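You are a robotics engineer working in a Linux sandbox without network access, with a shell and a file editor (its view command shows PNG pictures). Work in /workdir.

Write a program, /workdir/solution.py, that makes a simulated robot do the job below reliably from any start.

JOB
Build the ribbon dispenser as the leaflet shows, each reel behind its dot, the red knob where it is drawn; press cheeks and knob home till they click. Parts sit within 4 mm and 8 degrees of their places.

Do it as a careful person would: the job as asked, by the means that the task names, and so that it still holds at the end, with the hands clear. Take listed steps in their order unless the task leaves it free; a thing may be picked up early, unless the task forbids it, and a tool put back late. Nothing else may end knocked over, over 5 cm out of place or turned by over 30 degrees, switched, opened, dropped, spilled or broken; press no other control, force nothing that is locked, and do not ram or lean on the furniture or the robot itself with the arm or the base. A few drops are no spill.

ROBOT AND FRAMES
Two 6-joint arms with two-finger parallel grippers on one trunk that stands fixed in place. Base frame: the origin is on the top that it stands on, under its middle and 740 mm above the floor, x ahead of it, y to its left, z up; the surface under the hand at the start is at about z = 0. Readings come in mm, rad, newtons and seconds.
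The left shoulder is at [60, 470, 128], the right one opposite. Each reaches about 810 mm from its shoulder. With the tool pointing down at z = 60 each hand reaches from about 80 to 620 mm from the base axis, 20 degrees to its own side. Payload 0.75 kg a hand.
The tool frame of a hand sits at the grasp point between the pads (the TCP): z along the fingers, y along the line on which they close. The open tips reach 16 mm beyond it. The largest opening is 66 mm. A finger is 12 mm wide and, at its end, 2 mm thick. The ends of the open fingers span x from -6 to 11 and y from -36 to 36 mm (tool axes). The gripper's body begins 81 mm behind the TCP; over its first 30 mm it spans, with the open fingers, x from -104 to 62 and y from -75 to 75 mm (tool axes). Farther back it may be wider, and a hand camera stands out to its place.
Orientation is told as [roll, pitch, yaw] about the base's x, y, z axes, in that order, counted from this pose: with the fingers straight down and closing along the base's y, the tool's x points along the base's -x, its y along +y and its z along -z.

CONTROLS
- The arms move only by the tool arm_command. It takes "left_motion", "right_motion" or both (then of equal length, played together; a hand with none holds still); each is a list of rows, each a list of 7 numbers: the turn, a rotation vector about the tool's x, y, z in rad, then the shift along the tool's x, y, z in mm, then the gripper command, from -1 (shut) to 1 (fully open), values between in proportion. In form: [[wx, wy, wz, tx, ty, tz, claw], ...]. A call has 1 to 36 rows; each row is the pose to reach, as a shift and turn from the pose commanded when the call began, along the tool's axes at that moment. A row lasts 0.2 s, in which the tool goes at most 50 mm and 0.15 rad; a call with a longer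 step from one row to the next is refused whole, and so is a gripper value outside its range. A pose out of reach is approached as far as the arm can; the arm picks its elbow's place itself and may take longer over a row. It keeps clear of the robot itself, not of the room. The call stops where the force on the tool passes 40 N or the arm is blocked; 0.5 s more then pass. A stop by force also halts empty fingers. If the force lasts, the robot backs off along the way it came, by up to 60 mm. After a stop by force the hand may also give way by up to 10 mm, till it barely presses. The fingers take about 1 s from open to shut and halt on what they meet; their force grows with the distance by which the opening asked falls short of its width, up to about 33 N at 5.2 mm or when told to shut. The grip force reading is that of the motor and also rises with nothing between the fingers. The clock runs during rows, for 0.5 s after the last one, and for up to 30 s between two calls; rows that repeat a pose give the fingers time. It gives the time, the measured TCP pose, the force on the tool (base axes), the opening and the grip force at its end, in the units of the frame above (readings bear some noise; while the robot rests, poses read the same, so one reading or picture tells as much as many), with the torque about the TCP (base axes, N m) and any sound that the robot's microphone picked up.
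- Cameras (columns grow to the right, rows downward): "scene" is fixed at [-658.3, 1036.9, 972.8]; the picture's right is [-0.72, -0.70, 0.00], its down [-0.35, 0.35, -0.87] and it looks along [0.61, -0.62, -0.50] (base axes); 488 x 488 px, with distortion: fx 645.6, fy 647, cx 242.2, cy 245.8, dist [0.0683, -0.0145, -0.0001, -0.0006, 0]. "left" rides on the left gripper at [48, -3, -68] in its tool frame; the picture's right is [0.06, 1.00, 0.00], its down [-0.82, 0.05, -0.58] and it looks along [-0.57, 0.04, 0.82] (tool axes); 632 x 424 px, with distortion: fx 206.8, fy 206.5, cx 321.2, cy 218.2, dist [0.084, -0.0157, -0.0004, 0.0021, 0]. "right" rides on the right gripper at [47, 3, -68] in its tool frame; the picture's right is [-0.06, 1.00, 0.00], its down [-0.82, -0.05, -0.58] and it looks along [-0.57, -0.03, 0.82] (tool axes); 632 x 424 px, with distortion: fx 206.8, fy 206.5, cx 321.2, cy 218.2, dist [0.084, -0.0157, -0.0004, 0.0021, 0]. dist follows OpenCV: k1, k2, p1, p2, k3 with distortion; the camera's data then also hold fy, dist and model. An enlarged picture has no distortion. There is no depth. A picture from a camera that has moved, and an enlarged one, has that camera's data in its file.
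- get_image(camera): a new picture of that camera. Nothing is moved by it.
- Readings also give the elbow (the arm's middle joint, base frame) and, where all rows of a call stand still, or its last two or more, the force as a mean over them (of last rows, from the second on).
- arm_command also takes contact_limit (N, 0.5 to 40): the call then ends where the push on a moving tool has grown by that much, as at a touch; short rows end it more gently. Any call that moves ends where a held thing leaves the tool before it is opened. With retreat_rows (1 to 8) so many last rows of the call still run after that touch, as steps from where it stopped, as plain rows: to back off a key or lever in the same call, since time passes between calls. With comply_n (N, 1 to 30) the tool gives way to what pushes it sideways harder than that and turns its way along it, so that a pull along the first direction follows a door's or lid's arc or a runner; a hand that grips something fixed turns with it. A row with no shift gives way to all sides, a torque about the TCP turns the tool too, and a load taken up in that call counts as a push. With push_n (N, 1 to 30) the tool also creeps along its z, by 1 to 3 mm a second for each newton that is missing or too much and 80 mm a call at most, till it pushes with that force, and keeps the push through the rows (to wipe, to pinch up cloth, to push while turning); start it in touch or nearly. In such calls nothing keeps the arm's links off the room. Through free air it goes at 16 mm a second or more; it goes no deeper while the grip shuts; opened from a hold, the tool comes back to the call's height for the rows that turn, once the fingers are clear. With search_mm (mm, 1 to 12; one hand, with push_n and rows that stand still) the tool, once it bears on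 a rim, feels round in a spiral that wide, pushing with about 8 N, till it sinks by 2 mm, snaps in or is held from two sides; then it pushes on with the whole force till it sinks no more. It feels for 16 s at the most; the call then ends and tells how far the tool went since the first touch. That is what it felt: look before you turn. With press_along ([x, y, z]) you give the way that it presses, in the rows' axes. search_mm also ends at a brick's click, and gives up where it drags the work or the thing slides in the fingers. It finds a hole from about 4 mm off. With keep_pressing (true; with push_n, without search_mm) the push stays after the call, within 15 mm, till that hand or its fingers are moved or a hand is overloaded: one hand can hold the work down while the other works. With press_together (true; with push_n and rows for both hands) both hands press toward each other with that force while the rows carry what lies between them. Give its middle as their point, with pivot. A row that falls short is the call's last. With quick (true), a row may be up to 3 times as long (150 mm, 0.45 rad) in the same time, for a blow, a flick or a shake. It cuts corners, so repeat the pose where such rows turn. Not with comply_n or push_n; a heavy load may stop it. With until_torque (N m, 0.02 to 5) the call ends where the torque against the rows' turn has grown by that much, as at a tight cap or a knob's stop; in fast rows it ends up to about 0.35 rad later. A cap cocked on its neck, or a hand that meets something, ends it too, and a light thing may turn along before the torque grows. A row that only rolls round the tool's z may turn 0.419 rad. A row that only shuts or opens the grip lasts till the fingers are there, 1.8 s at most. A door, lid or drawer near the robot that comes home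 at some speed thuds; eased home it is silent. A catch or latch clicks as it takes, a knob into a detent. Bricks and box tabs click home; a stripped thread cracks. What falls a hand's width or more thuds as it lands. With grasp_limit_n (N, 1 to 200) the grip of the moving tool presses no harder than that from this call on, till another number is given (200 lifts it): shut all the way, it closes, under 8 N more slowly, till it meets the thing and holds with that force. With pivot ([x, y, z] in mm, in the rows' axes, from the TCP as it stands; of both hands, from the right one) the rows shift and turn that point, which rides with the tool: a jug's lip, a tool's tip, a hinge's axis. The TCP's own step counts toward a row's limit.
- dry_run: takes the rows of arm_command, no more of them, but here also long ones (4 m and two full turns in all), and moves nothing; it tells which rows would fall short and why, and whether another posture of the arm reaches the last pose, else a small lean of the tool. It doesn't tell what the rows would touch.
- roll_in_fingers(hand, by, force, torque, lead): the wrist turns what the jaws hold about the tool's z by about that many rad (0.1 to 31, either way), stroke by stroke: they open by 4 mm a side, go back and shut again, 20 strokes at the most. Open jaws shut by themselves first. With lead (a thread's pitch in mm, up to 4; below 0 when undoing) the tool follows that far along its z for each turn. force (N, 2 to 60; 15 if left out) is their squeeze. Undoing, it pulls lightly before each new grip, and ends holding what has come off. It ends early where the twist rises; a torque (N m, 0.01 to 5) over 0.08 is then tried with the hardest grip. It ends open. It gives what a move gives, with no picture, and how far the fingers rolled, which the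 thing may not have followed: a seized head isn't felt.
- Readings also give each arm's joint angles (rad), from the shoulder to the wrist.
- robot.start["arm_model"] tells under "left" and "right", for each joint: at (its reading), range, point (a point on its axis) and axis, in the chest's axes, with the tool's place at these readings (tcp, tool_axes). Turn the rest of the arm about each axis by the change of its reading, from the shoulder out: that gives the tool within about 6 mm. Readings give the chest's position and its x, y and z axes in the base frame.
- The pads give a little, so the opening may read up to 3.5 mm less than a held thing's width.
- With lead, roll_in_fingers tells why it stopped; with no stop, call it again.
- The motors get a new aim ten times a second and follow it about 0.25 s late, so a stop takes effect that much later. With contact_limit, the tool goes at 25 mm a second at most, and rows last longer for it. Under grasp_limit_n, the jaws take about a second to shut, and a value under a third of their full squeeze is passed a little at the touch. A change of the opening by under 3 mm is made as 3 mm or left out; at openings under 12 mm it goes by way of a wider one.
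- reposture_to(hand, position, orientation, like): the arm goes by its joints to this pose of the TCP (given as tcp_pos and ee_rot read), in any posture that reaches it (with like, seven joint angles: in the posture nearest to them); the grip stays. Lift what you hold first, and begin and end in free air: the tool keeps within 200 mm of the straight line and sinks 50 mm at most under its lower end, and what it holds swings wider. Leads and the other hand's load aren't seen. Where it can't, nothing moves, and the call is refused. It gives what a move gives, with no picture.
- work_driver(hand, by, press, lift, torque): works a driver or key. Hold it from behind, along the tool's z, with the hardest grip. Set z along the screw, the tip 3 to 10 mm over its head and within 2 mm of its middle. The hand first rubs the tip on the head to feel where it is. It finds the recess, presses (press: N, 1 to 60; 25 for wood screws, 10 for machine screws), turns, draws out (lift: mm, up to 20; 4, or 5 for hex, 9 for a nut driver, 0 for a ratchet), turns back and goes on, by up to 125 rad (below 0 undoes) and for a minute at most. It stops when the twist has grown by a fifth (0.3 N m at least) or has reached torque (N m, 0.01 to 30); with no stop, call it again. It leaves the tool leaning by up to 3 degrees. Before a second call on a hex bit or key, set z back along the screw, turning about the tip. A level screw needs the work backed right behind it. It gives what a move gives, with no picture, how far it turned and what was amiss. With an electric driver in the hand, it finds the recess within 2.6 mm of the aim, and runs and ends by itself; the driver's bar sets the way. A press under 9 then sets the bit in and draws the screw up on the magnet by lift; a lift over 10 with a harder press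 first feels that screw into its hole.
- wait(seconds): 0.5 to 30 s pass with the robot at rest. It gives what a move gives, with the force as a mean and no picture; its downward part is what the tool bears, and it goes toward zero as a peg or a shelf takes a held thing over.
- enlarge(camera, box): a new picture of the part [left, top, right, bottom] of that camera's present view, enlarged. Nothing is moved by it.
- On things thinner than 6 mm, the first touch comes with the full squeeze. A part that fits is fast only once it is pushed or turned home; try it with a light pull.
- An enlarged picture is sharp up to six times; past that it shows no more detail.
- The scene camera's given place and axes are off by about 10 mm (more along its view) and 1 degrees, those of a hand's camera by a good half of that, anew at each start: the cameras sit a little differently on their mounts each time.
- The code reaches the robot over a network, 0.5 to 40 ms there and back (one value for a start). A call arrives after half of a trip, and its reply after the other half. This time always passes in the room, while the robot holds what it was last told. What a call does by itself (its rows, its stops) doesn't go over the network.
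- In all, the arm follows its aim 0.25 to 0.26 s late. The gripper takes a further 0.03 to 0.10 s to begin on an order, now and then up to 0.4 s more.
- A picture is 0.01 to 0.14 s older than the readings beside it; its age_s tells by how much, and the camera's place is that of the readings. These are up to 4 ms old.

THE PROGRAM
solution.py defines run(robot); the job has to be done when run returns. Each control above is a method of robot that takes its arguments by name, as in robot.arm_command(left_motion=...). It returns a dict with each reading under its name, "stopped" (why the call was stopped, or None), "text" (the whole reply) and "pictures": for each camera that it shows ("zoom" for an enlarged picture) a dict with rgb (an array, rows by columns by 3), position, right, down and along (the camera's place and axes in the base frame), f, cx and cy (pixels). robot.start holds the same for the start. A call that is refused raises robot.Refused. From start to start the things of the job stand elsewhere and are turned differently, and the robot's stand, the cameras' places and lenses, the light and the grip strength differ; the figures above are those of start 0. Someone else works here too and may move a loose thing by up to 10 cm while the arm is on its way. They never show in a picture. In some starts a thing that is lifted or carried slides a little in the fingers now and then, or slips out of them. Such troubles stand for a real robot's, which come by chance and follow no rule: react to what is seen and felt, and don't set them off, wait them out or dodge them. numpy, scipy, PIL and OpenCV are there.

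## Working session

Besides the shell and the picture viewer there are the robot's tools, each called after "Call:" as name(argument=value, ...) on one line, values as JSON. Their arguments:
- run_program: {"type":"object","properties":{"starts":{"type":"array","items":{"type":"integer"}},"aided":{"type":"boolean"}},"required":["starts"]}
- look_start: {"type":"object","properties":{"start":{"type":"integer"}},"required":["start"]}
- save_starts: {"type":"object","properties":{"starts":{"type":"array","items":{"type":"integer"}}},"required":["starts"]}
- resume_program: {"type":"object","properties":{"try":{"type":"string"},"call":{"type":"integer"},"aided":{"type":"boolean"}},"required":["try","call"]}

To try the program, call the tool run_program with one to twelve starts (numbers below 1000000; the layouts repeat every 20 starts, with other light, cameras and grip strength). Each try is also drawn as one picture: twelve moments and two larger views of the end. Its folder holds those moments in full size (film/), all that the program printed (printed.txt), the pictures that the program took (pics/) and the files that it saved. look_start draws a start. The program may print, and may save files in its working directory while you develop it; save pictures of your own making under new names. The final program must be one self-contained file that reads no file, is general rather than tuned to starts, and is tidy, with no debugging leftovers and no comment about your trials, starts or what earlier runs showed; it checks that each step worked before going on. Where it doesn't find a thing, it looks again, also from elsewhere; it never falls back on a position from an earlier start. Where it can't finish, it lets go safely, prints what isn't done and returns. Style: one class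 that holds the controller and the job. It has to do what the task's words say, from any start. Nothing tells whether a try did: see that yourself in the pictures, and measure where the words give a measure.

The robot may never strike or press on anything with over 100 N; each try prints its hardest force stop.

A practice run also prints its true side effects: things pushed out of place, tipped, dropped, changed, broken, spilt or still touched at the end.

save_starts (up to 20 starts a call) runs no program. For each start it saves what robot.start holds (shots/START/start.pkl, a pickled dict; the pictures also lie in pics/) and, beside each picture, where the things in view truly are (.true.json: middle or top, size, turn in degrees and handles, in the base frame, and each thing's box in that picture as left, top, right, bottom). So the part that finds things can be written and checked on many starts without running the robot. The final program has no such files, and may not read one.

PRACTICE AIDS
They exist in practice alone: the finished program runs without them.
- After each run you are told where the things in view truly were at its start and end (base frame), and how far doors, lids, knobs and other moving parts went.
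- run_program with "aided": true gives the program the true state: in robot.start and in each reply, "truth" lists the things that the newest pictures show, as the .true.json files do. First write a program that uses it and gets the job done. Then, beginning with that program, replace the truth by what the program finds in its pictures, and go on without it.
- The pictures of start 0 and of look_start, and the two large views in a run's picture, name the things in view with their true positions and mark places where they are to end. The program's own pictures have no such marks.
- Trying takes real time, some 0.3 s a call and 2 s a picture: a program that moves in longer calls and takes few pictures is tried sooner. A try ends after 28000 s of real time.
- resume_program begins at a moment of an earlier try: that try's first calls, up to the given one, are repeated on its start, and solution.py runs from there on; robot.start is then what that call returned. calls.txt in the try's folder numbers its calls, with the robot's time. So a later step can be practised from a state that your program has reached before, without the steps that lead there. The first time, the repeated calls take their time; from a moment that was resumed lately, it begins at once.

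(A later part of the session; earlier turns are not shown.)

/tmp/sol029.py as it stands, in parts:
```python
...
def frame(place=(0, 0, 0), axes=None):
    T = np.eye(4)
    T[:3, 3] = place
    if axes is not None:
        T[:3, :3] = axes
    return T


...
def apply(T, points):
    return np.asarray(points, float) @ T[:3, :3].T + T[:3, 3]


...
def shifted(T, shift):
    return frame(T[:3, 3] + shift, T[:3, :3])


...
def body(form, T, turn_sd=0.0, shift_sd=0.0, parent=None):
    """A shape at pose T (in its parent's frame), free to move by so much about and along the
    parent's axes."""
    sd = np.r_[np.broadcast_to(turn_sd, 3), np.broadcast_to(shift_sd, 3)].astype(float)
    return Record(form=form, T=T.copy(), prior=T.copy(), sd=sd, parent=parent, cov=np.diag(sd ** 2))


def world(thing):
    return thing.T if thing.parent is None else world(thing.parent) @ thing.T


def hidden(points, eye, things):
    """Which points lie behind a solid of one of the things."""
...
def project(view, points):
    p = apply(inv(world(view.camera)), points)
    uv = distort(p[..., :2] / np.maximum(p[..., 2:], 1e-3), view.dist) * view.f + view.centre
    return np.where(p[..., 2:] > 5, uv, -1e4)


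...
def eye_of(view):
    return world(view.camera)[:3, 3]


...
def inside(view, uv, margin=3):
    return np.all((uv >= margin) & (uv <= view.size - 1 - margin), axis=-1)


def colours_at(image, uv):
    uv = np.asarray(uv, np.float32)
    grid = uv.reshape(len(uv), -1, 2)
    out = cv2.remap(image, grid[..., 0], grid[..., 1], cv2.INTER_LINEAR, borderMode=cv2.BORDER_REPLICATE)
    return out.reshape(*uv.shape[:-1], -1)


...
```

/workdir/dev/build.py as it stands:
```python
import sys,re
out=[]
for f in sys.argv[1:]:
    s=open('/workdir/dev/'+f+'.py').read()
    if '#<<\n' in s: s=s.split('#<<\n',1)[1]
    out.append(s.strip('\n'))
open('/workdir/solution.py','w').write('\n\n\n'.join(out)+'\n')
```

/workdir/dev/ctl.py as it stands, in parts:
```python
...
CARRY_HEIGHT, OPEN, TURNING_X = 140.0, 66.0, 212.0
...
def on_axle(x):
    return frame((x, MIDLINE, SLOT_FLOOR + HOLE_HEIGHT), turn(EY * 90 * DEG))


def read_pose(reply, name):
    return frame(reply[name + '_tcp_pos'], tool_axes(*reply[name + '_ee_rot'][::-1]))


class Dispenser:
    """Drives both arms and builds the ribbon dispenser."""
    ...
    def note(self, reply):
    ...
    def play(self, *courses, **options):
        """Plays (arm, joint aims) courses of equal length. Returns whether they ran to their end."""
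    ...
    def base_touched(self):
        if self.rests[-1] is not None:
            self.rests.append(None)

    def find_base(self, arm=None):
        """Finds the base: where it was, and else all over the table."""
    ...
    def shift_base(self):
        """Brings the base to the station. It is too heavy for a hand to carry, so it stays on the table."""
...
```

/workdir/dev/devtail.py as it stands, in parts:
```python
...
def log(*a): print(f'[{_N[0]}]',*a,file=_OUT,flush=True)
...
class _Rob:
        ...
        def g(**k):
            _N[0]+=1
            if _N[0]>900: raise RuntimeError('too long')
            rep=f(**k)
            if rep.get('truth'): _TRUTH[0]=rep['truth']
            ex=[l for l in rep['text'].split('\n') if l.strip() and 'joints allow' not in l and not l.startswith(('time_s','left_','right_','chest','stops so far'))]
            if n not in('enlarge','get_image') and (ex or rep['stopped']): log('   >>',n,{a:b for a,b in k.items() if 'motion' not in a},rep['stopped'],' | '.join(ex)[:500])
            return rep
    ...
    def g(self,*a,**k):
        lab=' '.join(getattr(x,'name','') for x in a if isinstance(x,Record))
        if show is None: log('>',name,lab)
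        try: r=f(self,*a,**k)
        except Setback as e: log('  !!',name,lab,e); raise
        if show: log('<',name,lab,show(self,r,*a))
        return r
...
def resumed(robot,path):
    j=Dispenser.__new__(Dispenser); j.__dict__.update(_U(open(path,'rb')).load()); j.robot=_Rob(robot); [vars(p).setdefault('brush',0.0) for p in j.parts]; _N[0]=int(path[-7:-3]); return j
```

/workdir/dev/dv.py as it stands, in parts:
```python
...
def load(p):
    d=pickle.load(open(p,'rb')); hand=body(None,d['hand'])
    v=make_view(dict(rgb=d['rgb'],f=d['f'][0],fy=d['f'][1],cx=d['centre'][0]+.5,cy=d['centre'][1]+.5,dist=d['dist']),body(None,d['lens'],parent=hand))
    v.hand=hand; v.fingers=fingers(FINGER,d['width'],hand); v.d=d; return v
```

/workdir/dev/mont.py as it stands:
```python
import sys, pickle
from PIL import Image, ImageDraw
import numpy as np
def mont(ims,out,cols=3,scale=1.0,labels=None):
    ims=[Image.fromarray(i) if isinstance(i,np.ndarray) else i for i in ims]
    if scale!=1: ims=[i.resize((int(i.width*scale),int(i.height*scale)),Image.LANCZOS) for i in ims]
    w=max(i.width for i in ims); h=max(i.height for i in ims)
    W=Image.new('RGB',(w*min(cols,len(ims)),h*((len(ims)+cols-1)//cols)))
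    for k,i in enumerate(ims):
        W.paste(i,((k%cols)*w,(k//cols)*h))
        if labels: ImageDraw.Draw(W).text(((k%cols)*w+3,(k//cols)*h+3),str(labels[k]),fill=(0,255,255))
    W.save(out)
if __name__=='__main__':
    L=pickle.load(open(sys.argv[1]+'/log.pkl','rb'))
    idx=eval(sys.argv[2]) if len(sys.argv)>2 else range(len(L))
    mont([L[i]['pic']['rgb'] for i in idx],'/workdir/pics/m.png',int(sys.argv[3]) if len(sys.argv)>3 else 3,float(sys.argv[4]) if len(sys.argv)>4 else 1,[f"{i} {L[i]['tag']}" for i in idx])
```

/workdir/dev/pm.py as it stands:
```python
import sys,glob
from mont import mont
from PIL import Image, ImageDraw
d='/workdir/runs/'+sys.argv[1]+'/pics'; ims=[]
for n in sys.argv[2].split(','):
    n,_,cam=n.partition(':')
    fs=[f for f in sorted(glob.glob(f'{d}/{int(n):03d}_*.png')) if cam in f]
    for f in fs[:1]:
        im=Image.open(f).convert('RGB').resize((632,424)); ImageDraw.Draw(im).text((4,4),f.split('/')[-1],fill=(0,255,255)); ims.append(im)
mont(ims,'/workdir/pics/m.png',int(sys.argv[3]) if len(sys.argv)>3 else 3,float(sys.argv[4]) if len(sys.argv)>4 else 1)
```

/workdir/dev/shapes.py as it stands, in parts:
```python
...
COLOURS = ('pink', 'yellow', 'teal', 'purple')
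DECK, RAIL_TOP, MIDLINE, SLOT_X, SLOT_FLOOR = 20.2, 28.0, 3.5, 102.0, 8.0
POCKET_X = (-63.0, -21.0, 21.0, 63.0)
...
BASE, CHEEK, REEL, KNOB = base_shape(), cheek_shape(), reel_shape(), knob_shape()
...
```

```bash
cd /workdir/dev; cat > e16.py <<'E'
#<<
def run(robot):
    j=resumed(robot,'/workdir/runs/046_start121/state0186.pk'); j.note(robot.start)
    for a in j.arms: a.adrift=True; a.aim=read_pose(robot.start,a.name); a.opening=OPEN
    j.base=shifted(j.base,(0,-85,0)); j.base_touched()
    for p in j.parts: p.T=None
    n=[0]; g=Dispenser.grip_base
    def gb(self,*a):
        n[0]+=1
        if n[0]>2: raise RuntimeError('enough')
        return g(self,*a)
    Dispenser.grip_base=gb
    try: j.find_base(j.left); j.shift_base()
    except Exception: log(_tb.format_exc()); print('FAILED')
E
python3 build.py geom kin fit shapes find grips ctl job devtail e5 e16; sed -n 1,200p kin.py
```

```text
from geom import *
#<<
# ---------------------------------------------------------------- arm kinematics

JOINTS = [0, 1, 3, 4, 5, 6]
ERROR_SD = np.r_[np.array([1, 1, 1, 3, 3, 3]) * DEG, [0.3 * DEG] * 3, [1.5] * 3, [0.5 * DEG] * 3, [1.0] * 3]


def arm_chain(model, chest):
    u, _, v = np.linalg.svd(np.array(model['tool_axes']).T)
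    limits = np.array(model['range'])[JOINTS] + [0.08, -0.08]
    limits[0, 1], limits[2, 0], limits[4, 1] = 1.32, 0.45, 1.85
    return Record(axes=unit(np.array(model['axis'])[JOINTS]) @ chest[:3, :3].T, limits=limits,
                  points=apply(chest, np.array(model['point'])[JOINTS]),
                  at=np.array(model['at'])[JOINTS], tool=chest @ frame(model['tcp'], u @ v))


def corrected(chain, errors):
    """The chain with its joint offsets, the twist of its foot and the twist of its tool applied."""
    foot, tool = nudged(np.eye(4), errors[6:12]), nudged(np.eye(4), errors[12:])
    return Record(axes=chain.axes @ foot[:3, :3].T, points=apply(foot, chain.points), limits=chain.limits,
                  at=chain.at - errors[:6], tool=foot @ chain.tool @ tool)


def forward(chain, q):
    """The tool's pose at joint angles q, and its twist for a turn of each joint."""
    T, axes, points = np.eye(4), [], []
    turns = Rotation.from_rotvec(chain.axes * (q - chain.at)[:, None]).as_matrix()
    for R, axis, point in zip(turns, chain.axes, chain.points):
        axes.append(T[:3, :3] @ axis)
        points.append(apply(T, point))
        T = T @ frame(point - R @ point, R)
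    T = T @ chain.tool
    return T, np.hstack([axes, np.cross(axes, T[:3, 3] - np.array(points))]).T


def joints_for(chain, T, q, bounded=True):
    """The joint angles nearest to q for a tool pose, and by how far (mm) they miss it."""
    scale = np.array([200.0, 200, 200, 1, 1, 1])
    low, high = chain.limits.T if bounded else (-np.inf, np.inf)
    for _ in range(20):
        here, J = forward(chain, q)
        miss, J = twist_between(here, T) * scale, J * scale[:, None]
        step = np.linalg.solve(J.T @ J + 25 * np.eye(6), J.T @ miss)
        stuck = (q <= low) & (step < 0) | (q >= high) & (step > 0)
        if stuck.any():
            J = J * ~stuck
            step = np.linalg.solve(J.T @ J + 25 * np.eye(6), J.T @ miss)
        step *= min(1.0, 0.5 / max(np.abs(step).max(), 1e-9))
        before, q = q, np.clip(q + step, low, high)
        if np.abs(q - before).max() < 5e-5:
            break
    return q, float(np.linalg.norm(miss))


def posture_for(chain, T):
    """The elbow-up joint angles for a tool pose, and by how far (mm) they miss it."""
    outward = T[:3, 3] - 200 * T[:3, 2] - chain.points[0]
    swing = wrap(heading(outward) - heading(chain.points[4] - chain.points[0])) * chain.axes[0, 2]
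    q = np.array([chain.at[0] + swing, 0.3, 1.5, 0.0, 1.2, 0.0])
    here = forward(chain, q)[0]
    local = inv(here) @ T
    q[5] = -np.arctan2(local[1, 0] - local[0, 1], local[0, 0] + local[1, 1])
    q[5] *= -np.sign(chain.axes[5] @ chain.tool[:3, 2])
    return joints_for(chain, T, q)


def carried(lever):
    """The matrix that takes a twist about one point to the same twist about a point at lever from it."""
    return np.block([[np.eye(3), np.zeros((3, 3))], [np.cross(np.eye(3), lever).T, np.eye(3)]])


def calibrate(arms, sightings, rests):
    """Fits the arms' errors, and the places where the base rested flat, to all sightings of it."""
    used = sorted({s.rest for s in sightings})
    n = 18 * len(arms)
    for _ in range(4):
        H = np.diag(np.r_[np.tile(ERROR_SD ** -2, len(arms)), np.full(3 * len(used), 1e-9)])
        g = -np.r_[np.concatenate([arm.errors / ERROR_SD ** 2 for arm in arms]), np.zeros(3 * len(used))]
        for s in sightings:
            hand, joints = forward(s.arm.true, s.q)
            seen = hand @ s.relative
            i, k = 18 * [arm is s.arm for arm in arms].index(True), n + 3 * used.index(s.rest)
            moves = np.hstack([joints, carried(hand[:3, 3]), np.kron(np.eye(2), hand[:3, :3])])
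            J = np.zeros((6, len(g)))
            J[:, i:i + 18] = carried(seen[:3, 3] - hand[:3, 3]) @ moves
            J[2:5, k:k + 3] = -np.eye(3)
            miss = twist_between(seen, rests[s.rest])
            s.misfit = miss @ s.weight @ miss
            weight = s.weight / (1 + s.misfit / 60) if s.tried else s.weight
            s.tried = True
            H += J.T @ weight @ J
            g += J.T @ weight @ miss
        step = np.linalg.solve(H, g)
        for i, arm in enumerate(arms):
            arm.errors = arm.errors + step[18 * i:18 * i + 18]
            arm.true = corrected(arm.chain, arm.errors)
        for k, rest in enumerate(used):
            rests[rest] = nudged(rests[rest], np.r_[0, 0, step[n + 3 * k:n + 3 * k + 3], 0])
```

Call:
resume_program(try="045_start121", call=339)

```text
start 121: the program ran to its end; ended at 738 s after 44 calls; force stops 4, the hardest at 53 N; side effects: none; picture: runs/047_start121/film.png
truly, at the start (base frame, mm): dispenser base middle [228.0, -83.0, 14.0], turned 68.0 degrees; satin reel middle [421.0, -218.0, 36.0], turned -180.0 degrees; satin reel middle [421.0, -106.0, 36.0], turned -180.0 degrees; satin reel middle [421.0, -274.0, 36.0], turned -180.0 degrees; satin reel middle [421.0, -162.0, 36.0], turned -180.0 degrees; dispenser rod middle [379.0, 138.0, 27.0], turned -2.0 degrees; end cheek middle [457.0, 114.0, 39.0], turned -92.0 degrees; end cheek middle [454.0, 39.0, 39.0], turned -92.0 degrees; rod knob middle [466.0, 157.0, 19.0], turned 0.0 degrees; reel rack middle [420.0, -190.0, 8.0], turned -90.0 degrees; parts board middle [425.0, 135.0, 14.0], turned -92.0 degrees; dispenser leaflet middle [626.0, -26.0, 133.0], turned -92.0 degrees; teal t-shirt middle [330.0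, 523.0, 36.0], its own corners (two of the hem, then the upper outer ends) [[335.0, 444.0, 5.0], [327.0, 516.0, 5.0], [429.0, 572.0, 5.0], [254.0, 468.0, 5.0]], the middle of its top edge [353.0, 607.0, 9.0], 20% lying open; washing tub middle [340.0, 520.0, 35.0], turned 0.0 degrees
truly, at the end (base frame, mm): dispenser base middle [245.0, -46.0, 14.0], turned -92.0 degrees; satin reel middle [235.0, 23.0, 39.0], turned 106.0 degrees; satin reel middle [421.0, -106.0, 36.0], turned -180.0 degrees; satin reel middle [421.0, -274.0, 36.0], turned -180.0 degrees; satin reel middle [317.0, -88.0, 28.0], turned 88.0 degrees; dispenser rod middle [379.0, 140.0, 27.0], turned -2.0 degrees; end cheek middle [253.0, 56.0, 39.0], turned 88.0 degrees; end cheek middle [245.0, -148.0, 39.0], turned -92.0 degrees; rod knob middle [465.0, 159.0, 19.0], turned 0.0 degrees; teal t-shirt middle [330.0, 523.0, 36.0], its own corners (two of the hem, then the upper outer ends) [[335.0, 444.0, 5.0], [327.0, 516.0, 5.0], [429.0, 572.0, 5.0], [254.0, 468.0, 5.0]], the middle of its top edge [353.0, 607.0, 9.0], 20% lying open; reel rack middle [420.0, -190.0, 8.0], turned -90.0 degrees; washing tub middle [340.0, 520.0, 35.0], turned 0.0 degrees; parts board middle [424.0, 137.0, 14.0], turned -92.0 degrees; dispenser leaflet middle [626.0, -26.0, 133.0], turned -92.0 degrees
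FAILED
```

```bash
cd /workdir/runs/047_start121; grep -v '   fit' out.txt | cut -c1-330 | head -70
```

```text
[186] > find_base left
[187] < sight_base left True (231.2,-98.2,0.2) z[ 0. -0.  1.] yaw -92.3 rest 8 misfit 0.5 off [-0.24 -0.03 -0.2  -1.17  1.44  3.54]
[187] > shift_base 
[187] > find_base 
[188] < sight_base right True (230.5,-99.2,-0.7) z[0. 0. 1.] yaw -92.3 rest 8 misfit 2.0 off [ 0.82  0.53  0.13 -0.37 -2.46  5.44]
[188] > learn_arm right
[190] > grip_base right 
[193] < sight_base right True (230.6,-99.4,-0.1) z[ 0.01 -0.    1.  ] yaw -92.3 rest 8 misfit 1.8 off [ 0.8   0.55  0.11 -0.38 -2.46  5.42]
[196] < settle right 2.30 [-0.06  0.08  0.11 -1.36 -0.93 -1.58]
[197] < sight_base right True (230.7,-99.3,-0.1) z[ 0.01 -0.    1.  ] yaw -92.4 rest 8 misfit 1.8 off [ 0.81  0.56  0.11 -0.38 -2.46  5.42]
[200] < settle right 1.43 [-0.06  0.17  0.04  0.07 -1.34 -0.46]
[201] < sight_base right True (230.5,-99.1,-0.1) z[ 0. -0.  1.] yaw -92.4 rest 8 misfit 0.7 off [ 0.81  0.56  0.12 -0.38 -2.46  5.44]
[202] < settle right 1.09 [ 0.11  0.28  0.05  0.73 -0.42 -0.61]
[205] < settle right 0.56 [-0.02 -0.11  0.08 -0.18  0.51  0.  ]
[206] < open_to right (0,) -> 53.9 grip 33.5
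[206] > slide_base right 
[208] < sight_base right False 
[208] slid False [0. 0. 0. 0. 0. 0.] [ -1.79   0.37  -1.53   6.22 -12.84  -0.48] 53.9 [ -2.9 -12.2   2.5] [0.03, -0.3, -0.22]
[209] < open_to right (66.0,) -> 65.7 grip 0.1
[210] > find_base 
[211] < sight_base right True (245.9,-43.3,0.3) z[0.01 0.   1.  ] yaw -91.5 rest 9 misfit 1.2 off [ 0.82  0.59  0.11 -0.38 -2.46  5.44]
[211] > learn_arm right
[211] > grip_base right 
[213] < sight_base right True (245.9,-43.1,-0.0) z[ 0.01 -0.    1.  ] yaw -91.5 rest 9 misfit 1.1 off [ 0.82  0.6   0.11 -0.38 -2.46  5.45]
[214] < settle right 2.16 [-0.4   0.07  0.07 -1.73 -0.07 -1.22]
[215] < sight_base right True (245.8,-43.2,0.2) z[ 0.01 -0.    1.  ] yaw -91.5 rest 9 misfit 1.7 off [ 0.83  0.62  0.1  -0.38 -2.46  5.46]
[218] < settle right 1.82 [-0.35  0.11 -0.06 -0.08 -1.3  -1.21]
[219] < sight_base right True (245.5,-43.3,-0.1) z[ 0. -0.  1.] yaw -91.5 rest 9 misfit 0.6 off [ 0.83  0.62  0.1  -0.37 -2.45  5.47]
[222] < settle right 0.82 [ 0.03 -0.08 -0.21  0.48 -0.22 -0.58]
[224] < settle right 0.33 [ 0.03 -0.08 -0.02  0.25  0.16  0.12]
[225] < open_to right (0,) -> 53.9 grip 33.6
[225] > slide_base right 
[227] < sight_base right False 
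[227] slid False [0. 0. 0. 0. 0. 0.] [ -1.73   0.39  -1.23   5.7  -12.94  -0.44] 53.9 [ -1.9 -13.1   5.7] [-0.29, -0.04, -0.24]
[228] < open_to right (66.0,) -> 65.7 grip 0.0
[229] > find_base 
[230] < sight_base right True (245.8,-43.3,0.1) z[ 0. -0.  1.] yaw -91.5 rest 10 misfit 0.6 off [ 0.83  0.63  0.1  -0.37 -2.45  5.47]
[230] > learn_arm right
[230] Traceback (most recent call last):
  File "solution.py", line 2227, in run
    try: j.find_base(j.left); j.shift_base()
                              ~~~~~~~~~~~~^^
  File "solution.py", line 2171, in g
    try: r=f(self,*a,**k)
           ~^^^^^^^^^^^^^
  File "solution.py", line 1338, in shift_base
    if self.grip_base(arm, hold):
       ~~~~~~~~~~~~~~^^^^^^^^^^^
  File "solution.py", line 2224, in gb
    if n[0]>2: raise RuntimeError('enough')
               ^^^^^^^^^^^^^^^^^^^^^^^^^^^^
RuntimeError: enough
```

```bash
cd /workdir/dev; cat > t60.py <<'E'
import pickle,glob,numpy as np
np.set_printoptions(precision=1,suppress=True,linewidth=200)
B=[];M=[];F=[]
for f in sorted(glob.glob('/workdir/runs/03[89]_*/play.pkl')+glob.glob('/workdir/runs/04[026]_*/play.pkl')):
    h=open(f,'rb');L=[]
    try:
        while 1:L.append(pickle.load(h))
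    except Exception: pass
    for r in L:
        B.append(r['bias'])
        if r['who']=='travel' and not r['stopped']: M.append(r['goal']-r['q'])
    print(f.split('/')[3],np.abs([r['bias'] for r in L]).max(0)*1e3, np.array(L[-1]['bias'])*1e3)
B=np.array(B)*1e3;M=np.array(M)*1e3
print('bias',B.mean(0),B.std(0));print(np.percentile(B,[0,1,50,99,100],axis=0))
print('travel miss',len(M));print(np.percentile(M,[0,1,10,50,90,99,100],axis=0))
E
python3 t60.py; grep -n "def hidden" -A22 fit.py; grep -n "def drum" -A8 fit.py;  grep -n "def solid" -A8 fit.py; cat dv.py
```

```text
038_start70 [ 6.6 26.4 14.8 18.3 15.6 12.8] [  0.2 -19.6  -0.8  -4.1  -0.9   5.9]
038_start71 [ 6.  26.8 21.3 13.8 15.3  8. ] [  1.6 -13.1  -9.2   2.    1.    1. ]
038_start72 [ 7.5 27.6 17.3  9.6 10.4  7.8] [  0.9 -10.5  -6.5  -0.4  -1.6   0.8]
038_start73 [ 7.3 24.8 17.2 12.  11.6  7.7] [  6.1 -13.2  -6.6  -0.2  -4.7   4. ]
038_start74 [ 6.1 25.  19.3 13.3 19.2 14.1] [ -2.  -19.6   4.4   2.4  -8.3  -7.3]
038_start75 [20.8 22.2 12.4 16.  10.2 11.1] [ 0.3  2.1 -4.7  0.9 -0.8  2.7]
038_start76 [11.3 27.  18.  12.2 11.3 12.4] [  1.2 -15.   -5.1   0.3  -1.    2.6]
038_start77 [28.8 28.2 17.1 13.8 11.8 15.2] [  5.  -17.8  -7.2   8.9  -5.5   1. ]
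038_start78 [ 6.5 25.7 15.  10.7 11.  10.2] [  2.  -11.7  -5.4   3.1  -4.3  -0.3]
038_start79 [ 9.  32.2 17.8 20.9 12.  11.9] [  3.5 -17.4 -12.9  -1.3   0.9   5.1]
039_start80 [ 8.2 28.4 17.9 10.2 11.3 11. ] [-5.4 -8.1 -9.8  6.6 -2.9 -7.4]
039_start81 [ 9.1 24.8 15.1 15.6  8.9 10.4] [  1.9 -10.6  -6.4   4.    0.8  -2.2]
039_start82 [ 6.6 25.2 16.3 10.4 11.4 11.8] [  0.1 -14.1  -2.3   0.6  -5.2   3.1]
039_start83 [ 5.9 25.  14.3 21.6  8.9 11. ] [  1.4 -14.2  -4.9   1.6  -0.2  -0.4]
039_start84 [ 9.  27.2 18.4 13.1  8.7 11.3] [ -5.6 -14.6  -8.7  -1.3   1.5  -1.4]
039_start85 [ 6.7 33.2 24.8 12.6 15.9 10.1] [ -0.4 -13.4  -6.9   2.4   1.3   0.4]
039_start86 [ 6.8 22.7 19.1 12.2 12.5 10.2] [  1.6 -12.6  -5.2  -0.6  -6.   -0.8]
039_start87 [ 8.9 24.8 21.1 24.7 21.7 25.2] [ 1.5 -9.8 -6.4  3.9 -0.9 -1.4]
039_start88 [12.9 26.3 18.6 10.2 11.  11.2] [ -0.3 -15.2  -8.5   1.4  -2.7  -1.1]
039_start89 [12.5 28.  18.1 10.  12.7 12.8] [  3.3 -17.5  -5.2   0.5  -8.6   0.3]
040_start50 [ 6.  23.2 16.1 10.8 15.8 10.7] [ 0.9 -8.2 -7.   0.7 -3.7  2. ]
040_start65 [ 8.2 25.4 18.2 10.9 10.6 10.5] [  2.5 -13.5  -9.6  -0.3   2.8   3. ]
040_start88 [ 6.2 32.3 36.3 11.  27.6 10. ] [ -1.7 -13.3  -8.9   4.7  -5.9  -4.8]
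040_start90 [ 4.7 24.9 17.2 15.6  9.4 11.1] [  3.3  -6.3 -11.1   3.1  -0.1   4.2]
040_start91 [ 8.3 23.3 19.1 10.9  7.9  7.7] [  0.9 -11.8  -6.2  -0.1  -7.1   0.4]
040_start92 [ 6.5 23.5 17.1 14.7 10.2  7.4] [  3.3 -17.   -5.9   1.1   0.2   0.8]
040_start93 [ 7.7 25.3 21.3 10.1 11.   9.7] [  2.7  -9.1 -16.9  -1.5  -3.8   6.5]
040_start94 [ 6.  25.3 18.2 15.1 11.  13.9] [  2.1 -14.8  -5.1   5.7  -3.3  -6.1]
040_start95 [ 4.8 24.7 17.1  9.4 10.5  8.2] [  1.7  -9.4 -11.9  -0.6   1.2   4.7]
040_start96 [12.6 28.5 24.4 17.7 11.7 10.4] [ -9.   10.2  -8.1 -10.5   3.9   2.6]
042_start105 [ 7.7 29.5 17.9 11.3 11.9  9.3] [  2.8 -13.9  -2.9   0.6  -8.8   0.7]
046_start121 [ 6.  26.3 16.3 13.2  6.7  9.2] [ -0.4 -12.9  -7.2   0.5  -5.9   0.5]
bias [  0.4 -11.2  -4.8   2.   -1.4  -0.3] [2.9 7.6 7.2 4.5 3.7 3.2]
[[-12.6 -33.2 -24.4 -24.7 -27.6 -15.2]
 [ -7.6 -26.4 -17.3 -10.  -11.9  -8.4]
 [  0.3 -12.   -6.6   1.3  -0.8  -0. ]
 [  6.9   4.6  15.9  14.6   6.1   8.5]
 [ 28.8  10.2  36.3  21.6  11.7  25.2]]
travel miss 1822
[[-32.3 -60.9 -42.8 -31.7 -43.3 -36.4]
 [-12.6 -17.9 -18.4 -18.3 -11.8 -15.1]
 [ -5.2  -6.3 -11.   -9.9  -5.9  -7. ]
 [ -0.6   2.6  -2.7  -0.    0.4  -0.3]
 [  5.4  13.2   6.4  10.3   6.9   7.6]
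 [ 18.1  22.9  14.7  21.4  12.4  18.6]
 [ 33.   50.1  94.1  44.   36.1  36.8]]
91:def hidden(points, eye, things):
92-    """Which points lie behind a solid of one of the things."""
93-    out = np.zeros(len(points), bool)
94-    for thing in things:
95-        back = inv(world(thing))
96-        p, e = apply(back, points), apply(back, eye)
97-        for planes in thing.form.solids:
98-            start = p @ planes[:, :3].T + planes[:, 3]
99-            end = planes[:, :3] @ e + planes[:, 3]
100-            t = start / np.where(np.abs(start - end) < 1e-9, 1e-9, start - end)
101-            enter = np.where(start > 0, np.where(end > 0, 2.0, t), 0.0).max(axis=1)
102-            leave = np.where((start <= 0) & (end > 0), t, 1.0).min(axis=1)
103-            out |= enter < leave
104-    return out
105-
106-
107-# ---------------------------------------------------------------- pictures
108-
109-def camera_pose(picture):
110-    u, _, v = np.linalg.svd(np.column_stack([picture['right'], picture['down'], picture['along']]))
111-    return frame(picture['position'], u @ v)
112-
113-
47:def drum(*profile):
48-    a = np.arange(16) * np.pi / 8
49-    return solid([(r * np.cos(t), r * np.sin(t), z) for z, r in profile for t in a])
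50-
51-
52-def barrel(start, axis, u, v, weight=1.0, gap=2.0):
53-    """A round wall from a point along an axis, with the half-axes u and v."""
54-    return frame(start, np.column_stack([u, v, axis])), weight, gap
55-
38:def solid(points, shrink=0.3):
39-    planes = np.unique(np.round(ConvexHull(points).equations, 5), axis=0)
40-    return planes + [0, 0, 0, shrink]
41-
42-
43-def block(x0, x1, y0, y1, z0, z1):
44-    return solid([(x, y, z) for x in (x0, x1) for y in (y0, y1) for z in (z0, z1)])
45-
46-
import sys; sys.path.insert(0,'/workdir/dev')
import pickle,glob,json,time
from ctl import *
from mont import mont
from viz import draw
np.set_printoptions(precision=2,suppress=True,linewidth=220)
def load(p):
    d=pickle.load(open(p,'rb')); hand=body(None,d['hand'])
    v=make_view(dict(rgb=d['rgb'],f=d['f'][0],fy=d['f'][1],cx=d['centre'][0]+.5,cy=d['centre'][1]+.5,dist=d['dist']),body(None,d['lens'],parent=hand))
    v.hand=hand; v.fingers=fingers(FINGER,d['width'],hand); v.d=d; return v
```

```bash
cd /workdir/dev; cat > t61.py <<'E'
from dv import *
import multiprocessing as mp
a=np.arange(48)*np.pi/24
RIB=np.array([(26*np.cos(t),26*np.sin(t),z) for t in a for z in (-6,-3,0,3,6)])
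def one(f):
    out=[]
    d=pickle.load(open(f,'rb'))
    if d['who'] not in('inspect','confirm','check_held') or d['base'] is None: return out
    v=load(f)
    seats={c+' reel':d['base']@on_axle(x) for c,x in zip(COLOURS,POCKET_X)}
    things={n:body(REEL,seats[n]) for n in d['placed'] if n in seats}
    things.update({n:body(REEL,T) for n,T in d['held'] if n in seats})
    rest=[body(BASE,d['base'])]+[body(CHEEK,d['base']@frame((x,MIDLINE,SLOT_FLOOR))) for x in(-SLOT_X,SLOT_X)]+v.fingers
    for n,t in things.items():
        if d['who']=='check_held' and n in d['placed']: continue
        oth=rest+[x for x in things.values() if x is not t]
        res=[]
        for pts,o in ((RIB,oth+[t]),(REEL.edges[:,:3]*0.8,oth)):
            P=apply(world(t),pts); uv=project(v,P); k=inside(v,uv)&~hidden(P,eye_of(v),o)
            res.append(colours_at(v.lab,uv[k]) if k.any() else np.zeros((0,3)))
        out.append((f,n,d['arm'],d['who'],*res))
    return out
if __name__=='__main__':
    fs=sorted(glob.glob('/workdir/runs/03[3-9]_*/v*.pkl')+glob.glob('/workdir/runs/04[0236]_*/v*.pkl')); print(len(fs))
    with mp.Pool(8) as p: R=[x for r in p.map(one,fs,50) for x in r]
    pickle.dump(R,open('/tmp/cols.pkl','wb')); print(len(R))
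E
nproc; time python3 t61.py; cat > t62.py <<'E'
from dv import *
R=pickle.load(open('/tmp/cols.pkl','rb'))
def lch(c):
    m=np.median(c,0); return m[0],np.hypot(m[1],m[2]),(np.degrees(np.arctan2(m[2],m[1]))-270)%360+270
for n in COLOURS:
  for i,w in((4,'ribbon'),(5,'core')):
    V=np.array([lch(r[i]) for r in R if r[1].startswith(n) and len(r[i])>15])
    print(n,w,len(V)); print(np.percentile(V,[0.2,1,5,50,95,99,99.8],axis=0).T)
E
python3 t62.py
```

```text
2
6604
1502
pink ribbon 332
[[ 29.15  36.27  44.97  67.34  84.83  88.91  90.84]
 [ 13.87  15.33  19.91  31.68  39.2   40.73  42.89]
 [354.86 357.4  363.24 378.28 386.29 391.16 397.83]]
pink core 335
[[ 18.28  27.99  36.26  57.68  82.37  88.34  90.97]
 [ 10.28  13.7   16.63  26.97  38.19  41.23  42.31]
 [350.84 355.72 364.44 379.42 395.75 410.25 411.91]]
yellow ribbon 322
[[ 36.91  41.69  47.58  75.78  94.94  97.51  97.9 ]
 [ 31.03  34.48  37.1   54.79  67.71  71.47  72.05]
 [435.58 435.83 438.64 447.54 461.27 463.87 464.86]]
yellow core 331
[[ 17.13  24.46  36.68  60.76  92.9   97.33  97.79]
 [ 11.31  14.89  27.19  41.84  60.95  66.69  68.8 ]
 [433.65 435.12 438.07 445.44 459.75 467.19 482.43]]
teal ribbon 329
[[ 24.47  29.87  33.05  51.39  72.89  79.36  85.28]
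 [  9.4    9.98  12.82  18.61  26.31  29.2   30.49]
 [529.72 530.55 534.18 547.91 562.45 568.08 569.4 ]]
teal core 329
[[ 15.65  21.99  25.15  44.43  76.52  90.19  95.31]
 [  3.15   7.69  11.07  14.67  19.71  20.98  22.04]
 [491.34 491.95 510.28 548.5  563.8  573.73 594.07]]
purple ribbon 289
[[ 18.82  23.75  25.96  40.13  61.71  72.68  77.67]
 [ 13.25  14.22  15.62  23.41  36.34  42.12  45.15]
 [310.24 311.91 315.28 325.28 341.23 343.44 348.58]]
purple core 289
[[  9.87  15.55  20.06  34.68  69.6   84.79  93.02]
 [  5.04   7.6    9.84  19.52  28.98  31.66  34.63]
 [282.34 301.26 308.88 322.88 353.26 362.53 366.52]]
real	0m19.383s
user	0m20.881s
sys	0m4.722s
```

```bash
cd /workdir/dev; cat > t63.py <<'E'
import pickle,glob,numpy as np
np.set_printoptions(precision=2,suppress=True,linewidth=200)
rows=[]
for f in sorted(glob.glob('/workdir/runs/03[89]_*/play.pkl')+glob.glob('/workdir/runs/04[026]_*/play.pkl')):
    h=open(f,'rb');L=[]
    try:
        while 1:L.append(pickle.load(h))
    except Exception: pass
    txt=open(f.replace('play.pkl','out.txt')).read().split('\n')
    ns=[int(l[1:l.index(']')]) for l in txt if '] after' in l]
    for n in ns:
        i=[k for k,r in enumerate(L) if r['n']==n][0]
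        e=[(r['J']@(r['q']-r['goal']))[3:] for r in L[i-2:i+1]]
        db=(L[i]['J']@(L[i]['bias']-L[i-1]['bias']))[3:]
        rows.append([L[i]['arm']=='right',*e[0],*e[1],*db,*e[2]])
A=np.array(rows,float); bad=A[:,-1]>6
print('right share',A[:,0].mean(),'bad',bad.mean(), 'bad left',bad[A[:,0]==0].mean())
R=A[:,0]==1
for nm,m in(('ok',~bad&R),('bad',bad&R),('left ok',~bad&~R),('left bad',bad&~R)): print(nm,m.sum(),A[m,1:].mean(0),'\n     ',A[m,1:].std(0))
o=np.argsort(A[:,5]); print(np.c_[A[o][:,[0,2,5,6,8,11]],bad[o]][::3])
E
python3 t63.py
```

```text
right share 1.0 bad 0.24806201550387597 bad left nan
ok 97 [ 0.08 -0.05 -0.23 -0.05 -0.38  0.65  0.02  0.19 -0.36  0.28  0.25  2.35] 
      [0.56 0.61 0.86 0.72 0.84 1.32 0.39 0.46 0.72 0.55 0.61 0.63]
bad 32 [ 0.   -0.15 -0.11  0.31  0.75  1.3  -0.16 -0.39 -0.68  0.79  1.46  9.71] 
      [0.56 0.49 0.79 0.45 0.81 1.36 0.25 0.42 0.7  0.57 0.49 0.81]
left ok 0 [nan nan nan nan nan nan nan nan nan nan nan nan] 
      [nan nan nan nan nan nan nan nan nan nan nan nan]
left bad 0 [nan nan nan nan nan nan nan nan nan nan nan nan] 
      [nan nan nan nan nan nan nan nan nan nan nan nan]
[[ 1.    0.46 -2.89 -1.34  1.55  0.76  0.  ]
 [ 1.   -0.67 -1.76 -1.1   0.98 -0.46  0.  ]
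 [ 1.    0.64 -1.59 -0.6   0.88  0.03  0.  ]
 [ 1.   -1.17 -1.39  1.08  0.76  0.    0.  ]
 [ 1.   -0.15 -1.26  0.15  0.69  0.67  0.  ]
 [ 1.   -0.84 -1.24 -0.26  0.69  0.77  0.  ]
 [ 1.    0.4  -1.07  0.43  0.58  0.59  0.  ]
 [ 1.    0.34 -1.01  1.46  0.54  0.21  0.  ]
 [ 1.   -0.48 -0.88  3.63  0.45  0.2   0.  ]
 [ 1.   -1.23 -0.85  2.2   0.44  0.8   0.  ]
 [ 1.    0.7  -0.81 -0.84  0.46 -0.52  0.  ]
 [ 1.   -0.28 -0.77  0.54  0.41  0.91  0.  ]
 [ 1.    0.23 -0.7   0.72  0.38 -0.4   0.  ]
 [ 1.    0.34 -0.61  0.84  0.33 -1.13  0.  ]
 [ 1.    1.04 -0.55  1.05  0.3   0.94  0.  ]
 [ 1.   -0.64 -0.51 -0.53  0.28  0.11  0.  ]
 [ 1.   -0.75 -0.45  2.71 -0.11  1.27  0.  ]
 [ 1.   -1.17 -0.38  0.59  0.2  -0.97  0.  ]
 [ 1.   -0.56 -0.3   1.35  0.15  0.46  0.  ]
 [ 1.    0.84 -0.27 -0.47  0.15  0.43  0.  ]
 [ 1.   -1.17 -0.24  2.11  0.03  1.    0.  ]
 [ 1.    0.17 -0.23  0.86  0.12  0.83  0.  ]
 [ 1.   -0.99 -0.17  1.27  0.08  0.92  0.  ]
 [ 1.    0.89 -0.14  1.91  0.06  0.46  0.  ]
 [ 1.   -0.62 -0.01  1.87 -0.01  1.26  0.  ]
 [ 1.   -0.72  0.11  1.28 -0.08 -0.47  0.  ]
 [ 1.    0.48  0.15  2.73 -0.12 -0.04  0.  ]
 [ 1.    0.03  0.21  3.13 -0.15  0.05  1.  ]
 [ 1.    0.43  0.3   2.13 -0.2  -0.16  0.  ]
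 [ 1.    0.22  0.32  1.02 -0.18  1.52  1.  ]
 [ 1.   -0.19  0.4   2.5  -0.23  1.56  1.  ]
 [ 1.    0.23  0.53  2.17 -0.3   1.39  1.  ]
 [ 1.    0.16  0.65 -0.89 -0.36  1.7   1.  ]
 [ 1.   -0.2   0.69  2.7  -0.43 -1.14  0.  ]
 [ 1.   -0.73  0.74  2.99 -0.45  0.64  0.  ]
 [ 1.   -0.6   0.85 -0.16 -0.47  2.21  1.  ]
 [ 1.   -0.79  0.89  1.74 -0.51 -0.84  0.  ]
 [ 1.    1.02  0.93  1.07 -0.52  0.62  1.  ]
 [ 1.    1.08  1.07  0.67 -0.6  -0.44  0.  ]
 [ 1.   -0.02  1.19 -0.87 -0.65  1.4   1.  ]
 [ 1.   -0.07  1.32  0.39 -0.74 -0.99  0.  ]
 [ 1.    0.78  1.53  0.56 -0.82  0.06  0.  ]
 [ 1.   -0.81  2.08  2.99 -1.16  1.32  1.  ]]/workdir/dev/t63.py:17: RuntimeWarning: Mean of empty slice.
  print('right share',A[:,0].mean(),'bad',bad.mean(), 'bad left',bad[A[:,0]==0].mean())
numpy/_core/_methods.py:144: RuntimeWarning: invalid value encountered in scalar divide
  ret = ret.dtype.type(ret / rcount)
/workdir/dev/t63.py:19: RuntimeWarning: Mean of empty slice.
  for nm,m in(('ok',~bad&R),('bad',bad&R),('left ok',~bad&~R),('left bad',bad&~R)): print(nm,m.sum(),A[m,1:].mean(0),'\n     ',A[m,1:].std(0))
numpy/_core/_methods.py:136: RuntimeWarning: invalid value encountered in divide
  ret = um.true_divide(
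numpy/_core/_methods.py:222: RuntimeWarning: Degrees of freedom <= 0 for slice
  ret = _var(a, axis=axis, dtype=dtype, out=out, ddof=ddof,
numpy/_core/_methods.py:180: RuntimeWarning: invalid value encountered in divide
  arrmean = um.true_divide(arrmean, div, out=arrmean,
numpy/_core/_methods.py:211: RuntimeWarning: invalid value encountered in divide
  ret = um.true_divide(
```

```bash
cd /workdir/runs; for s in 120 128; do echo == $s; awk '{t=$2+0; if (t-p>9) print $0, "dur", t-p; p=t}' 045_start$s/calls.txt | head -30; grep -n reposture 045_start$s/calls.txt | head -12 | tr '\n' ';'; echo; done; ls 045_start128/pics/*.png | xargs -n1 basename | sort -n | awk -F_ '$1>=90 && $1<=230' | tr '\n' ' '; echo; cd /workdir/runs; grep -h -A12 '> bring' 03[89]_*/out.txt 04[026]_*/out.txt | grep '< settle' | awk '{print $5}' | sort -n | tail -8 | tr '\n' ' '
```

```text
== 120
216 390.6 s arm_command dur 16.7
286 494.6 s arm_command dur 17.9
320 550.1 s arm_command dur 18.2
483 816.7 s arm_command dur 12.1
129:129 245.6 s reposture_to;162:162 293.0 s reposture_to;206:206 364.2 s reposture_to;223:223 395.7 s reposture_to;276:276 467.0 s reposture_to;293:293 500.0 s reposture_to;316:316 530.3 s reposture_to;329:329 556.7 s reposture_to;
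== 128
129 255.0 s arm_command dur 10.5
172 377.6 s enlarge dur 9.1
173 388.1 s enlarge dur 10.5
175 406.5 s enlarge dur 9.4
176 415.6 s enlarge dur 9.1
177 428.3 s arm_command dur 12.7
207 492.2 s arm_command dur 17.6
222 514.3 s arm_command dur 10.7
136:136 260.1 s reposture_to;212:212 495.1 s reposture_to;229:229 519.2 s reposture_to;277:277 593.5 s reposture_to;
091_right.png 093_right.png 095_right.png 100_zoom.png 104_zoom.png 107_zoom.png 109_zoom.png 112_zoom.png 116_zoom.png 120_zoom.png 123_left.png 124_zoom.png 125_zoom.png 128_zoom.png 133_zoom.png 141_zoom.png 145_zoom.png 146_zoom.png 148_zoom.png 149_zoom.png 159_zoom.png 160_zoom.png 163_zoom.png 164_zoom.png 167_zoom.png 168_zoom.png 169_zoom.png 172_zoom.png 173_zoom.png 176_zoom.png 177_zoom.png 181_zoom.png 182_zoom.png 186_zoom.png 187_zoom.png 190_zoom.png 191_zoom.png 195_zoom.png 196_zoom.png 199_left.png 200_zoom.png 201_zoom.png 203_zoom.png 204_zoom.png 205_zoom.png 206_zoom.png 208_zoom.png 209_zoom.png 210_zoom.png 212_zoom.png 216_right.png 217_zoom.png 218_zoom.png 221_zoom.png 226_zoom.png 
2.37 2.55 2.85 2.95 3.00 3.12 3.44 5.15 
```

```bash
cd /workdir/dev; python3 pm.py 045_start128 149,160,164,168,169,173 3 0.8; cp ../pics/m.png ../pics/m1.png; ls ../runs/045_start120/pics/*.png | xargs -n1 basename | sort -n | awk -F_ '$1>=335 && $1<=385' | tr '\n' ' '
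```

```text
335_zoom.png 338_zoom.png 345_zoom.png 347_zoom.png 348_zoom.png 351_zoom.png 352_zoom.png 359_zoom.png 360_zoom.png 363_zoom.png 364_zoom.png 367_zoom.png 368_zoom.png 370_zoom.png 374_zoom.png 375_zoom.png 378_zoom.png 379_zoom.png 383_zoom.png 384_zoom.png 
```

View /workdir/pics/m1.png

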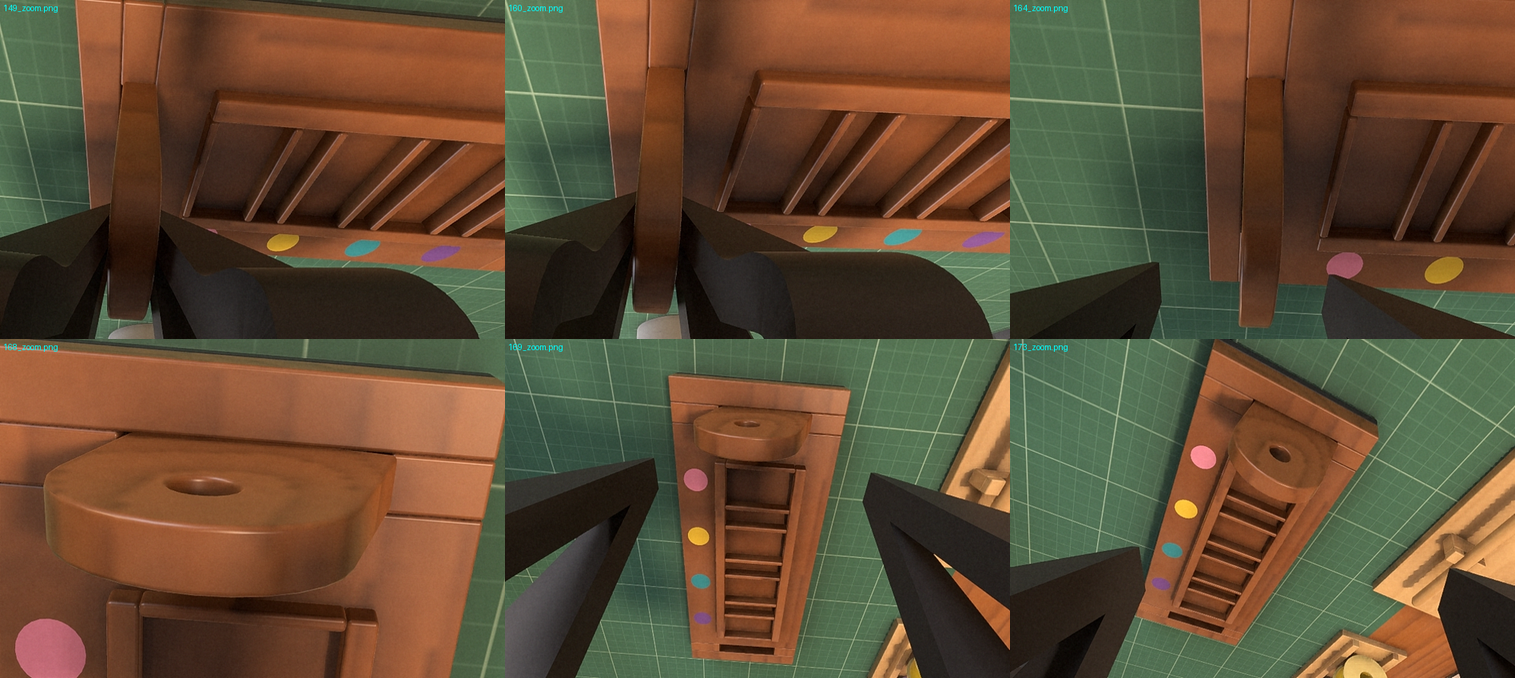

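```bash
cd /workdir/dev; python3 pm.py 045_start120 348,352,360,364,368,375 3 0.8
```

```text
(no output)
```

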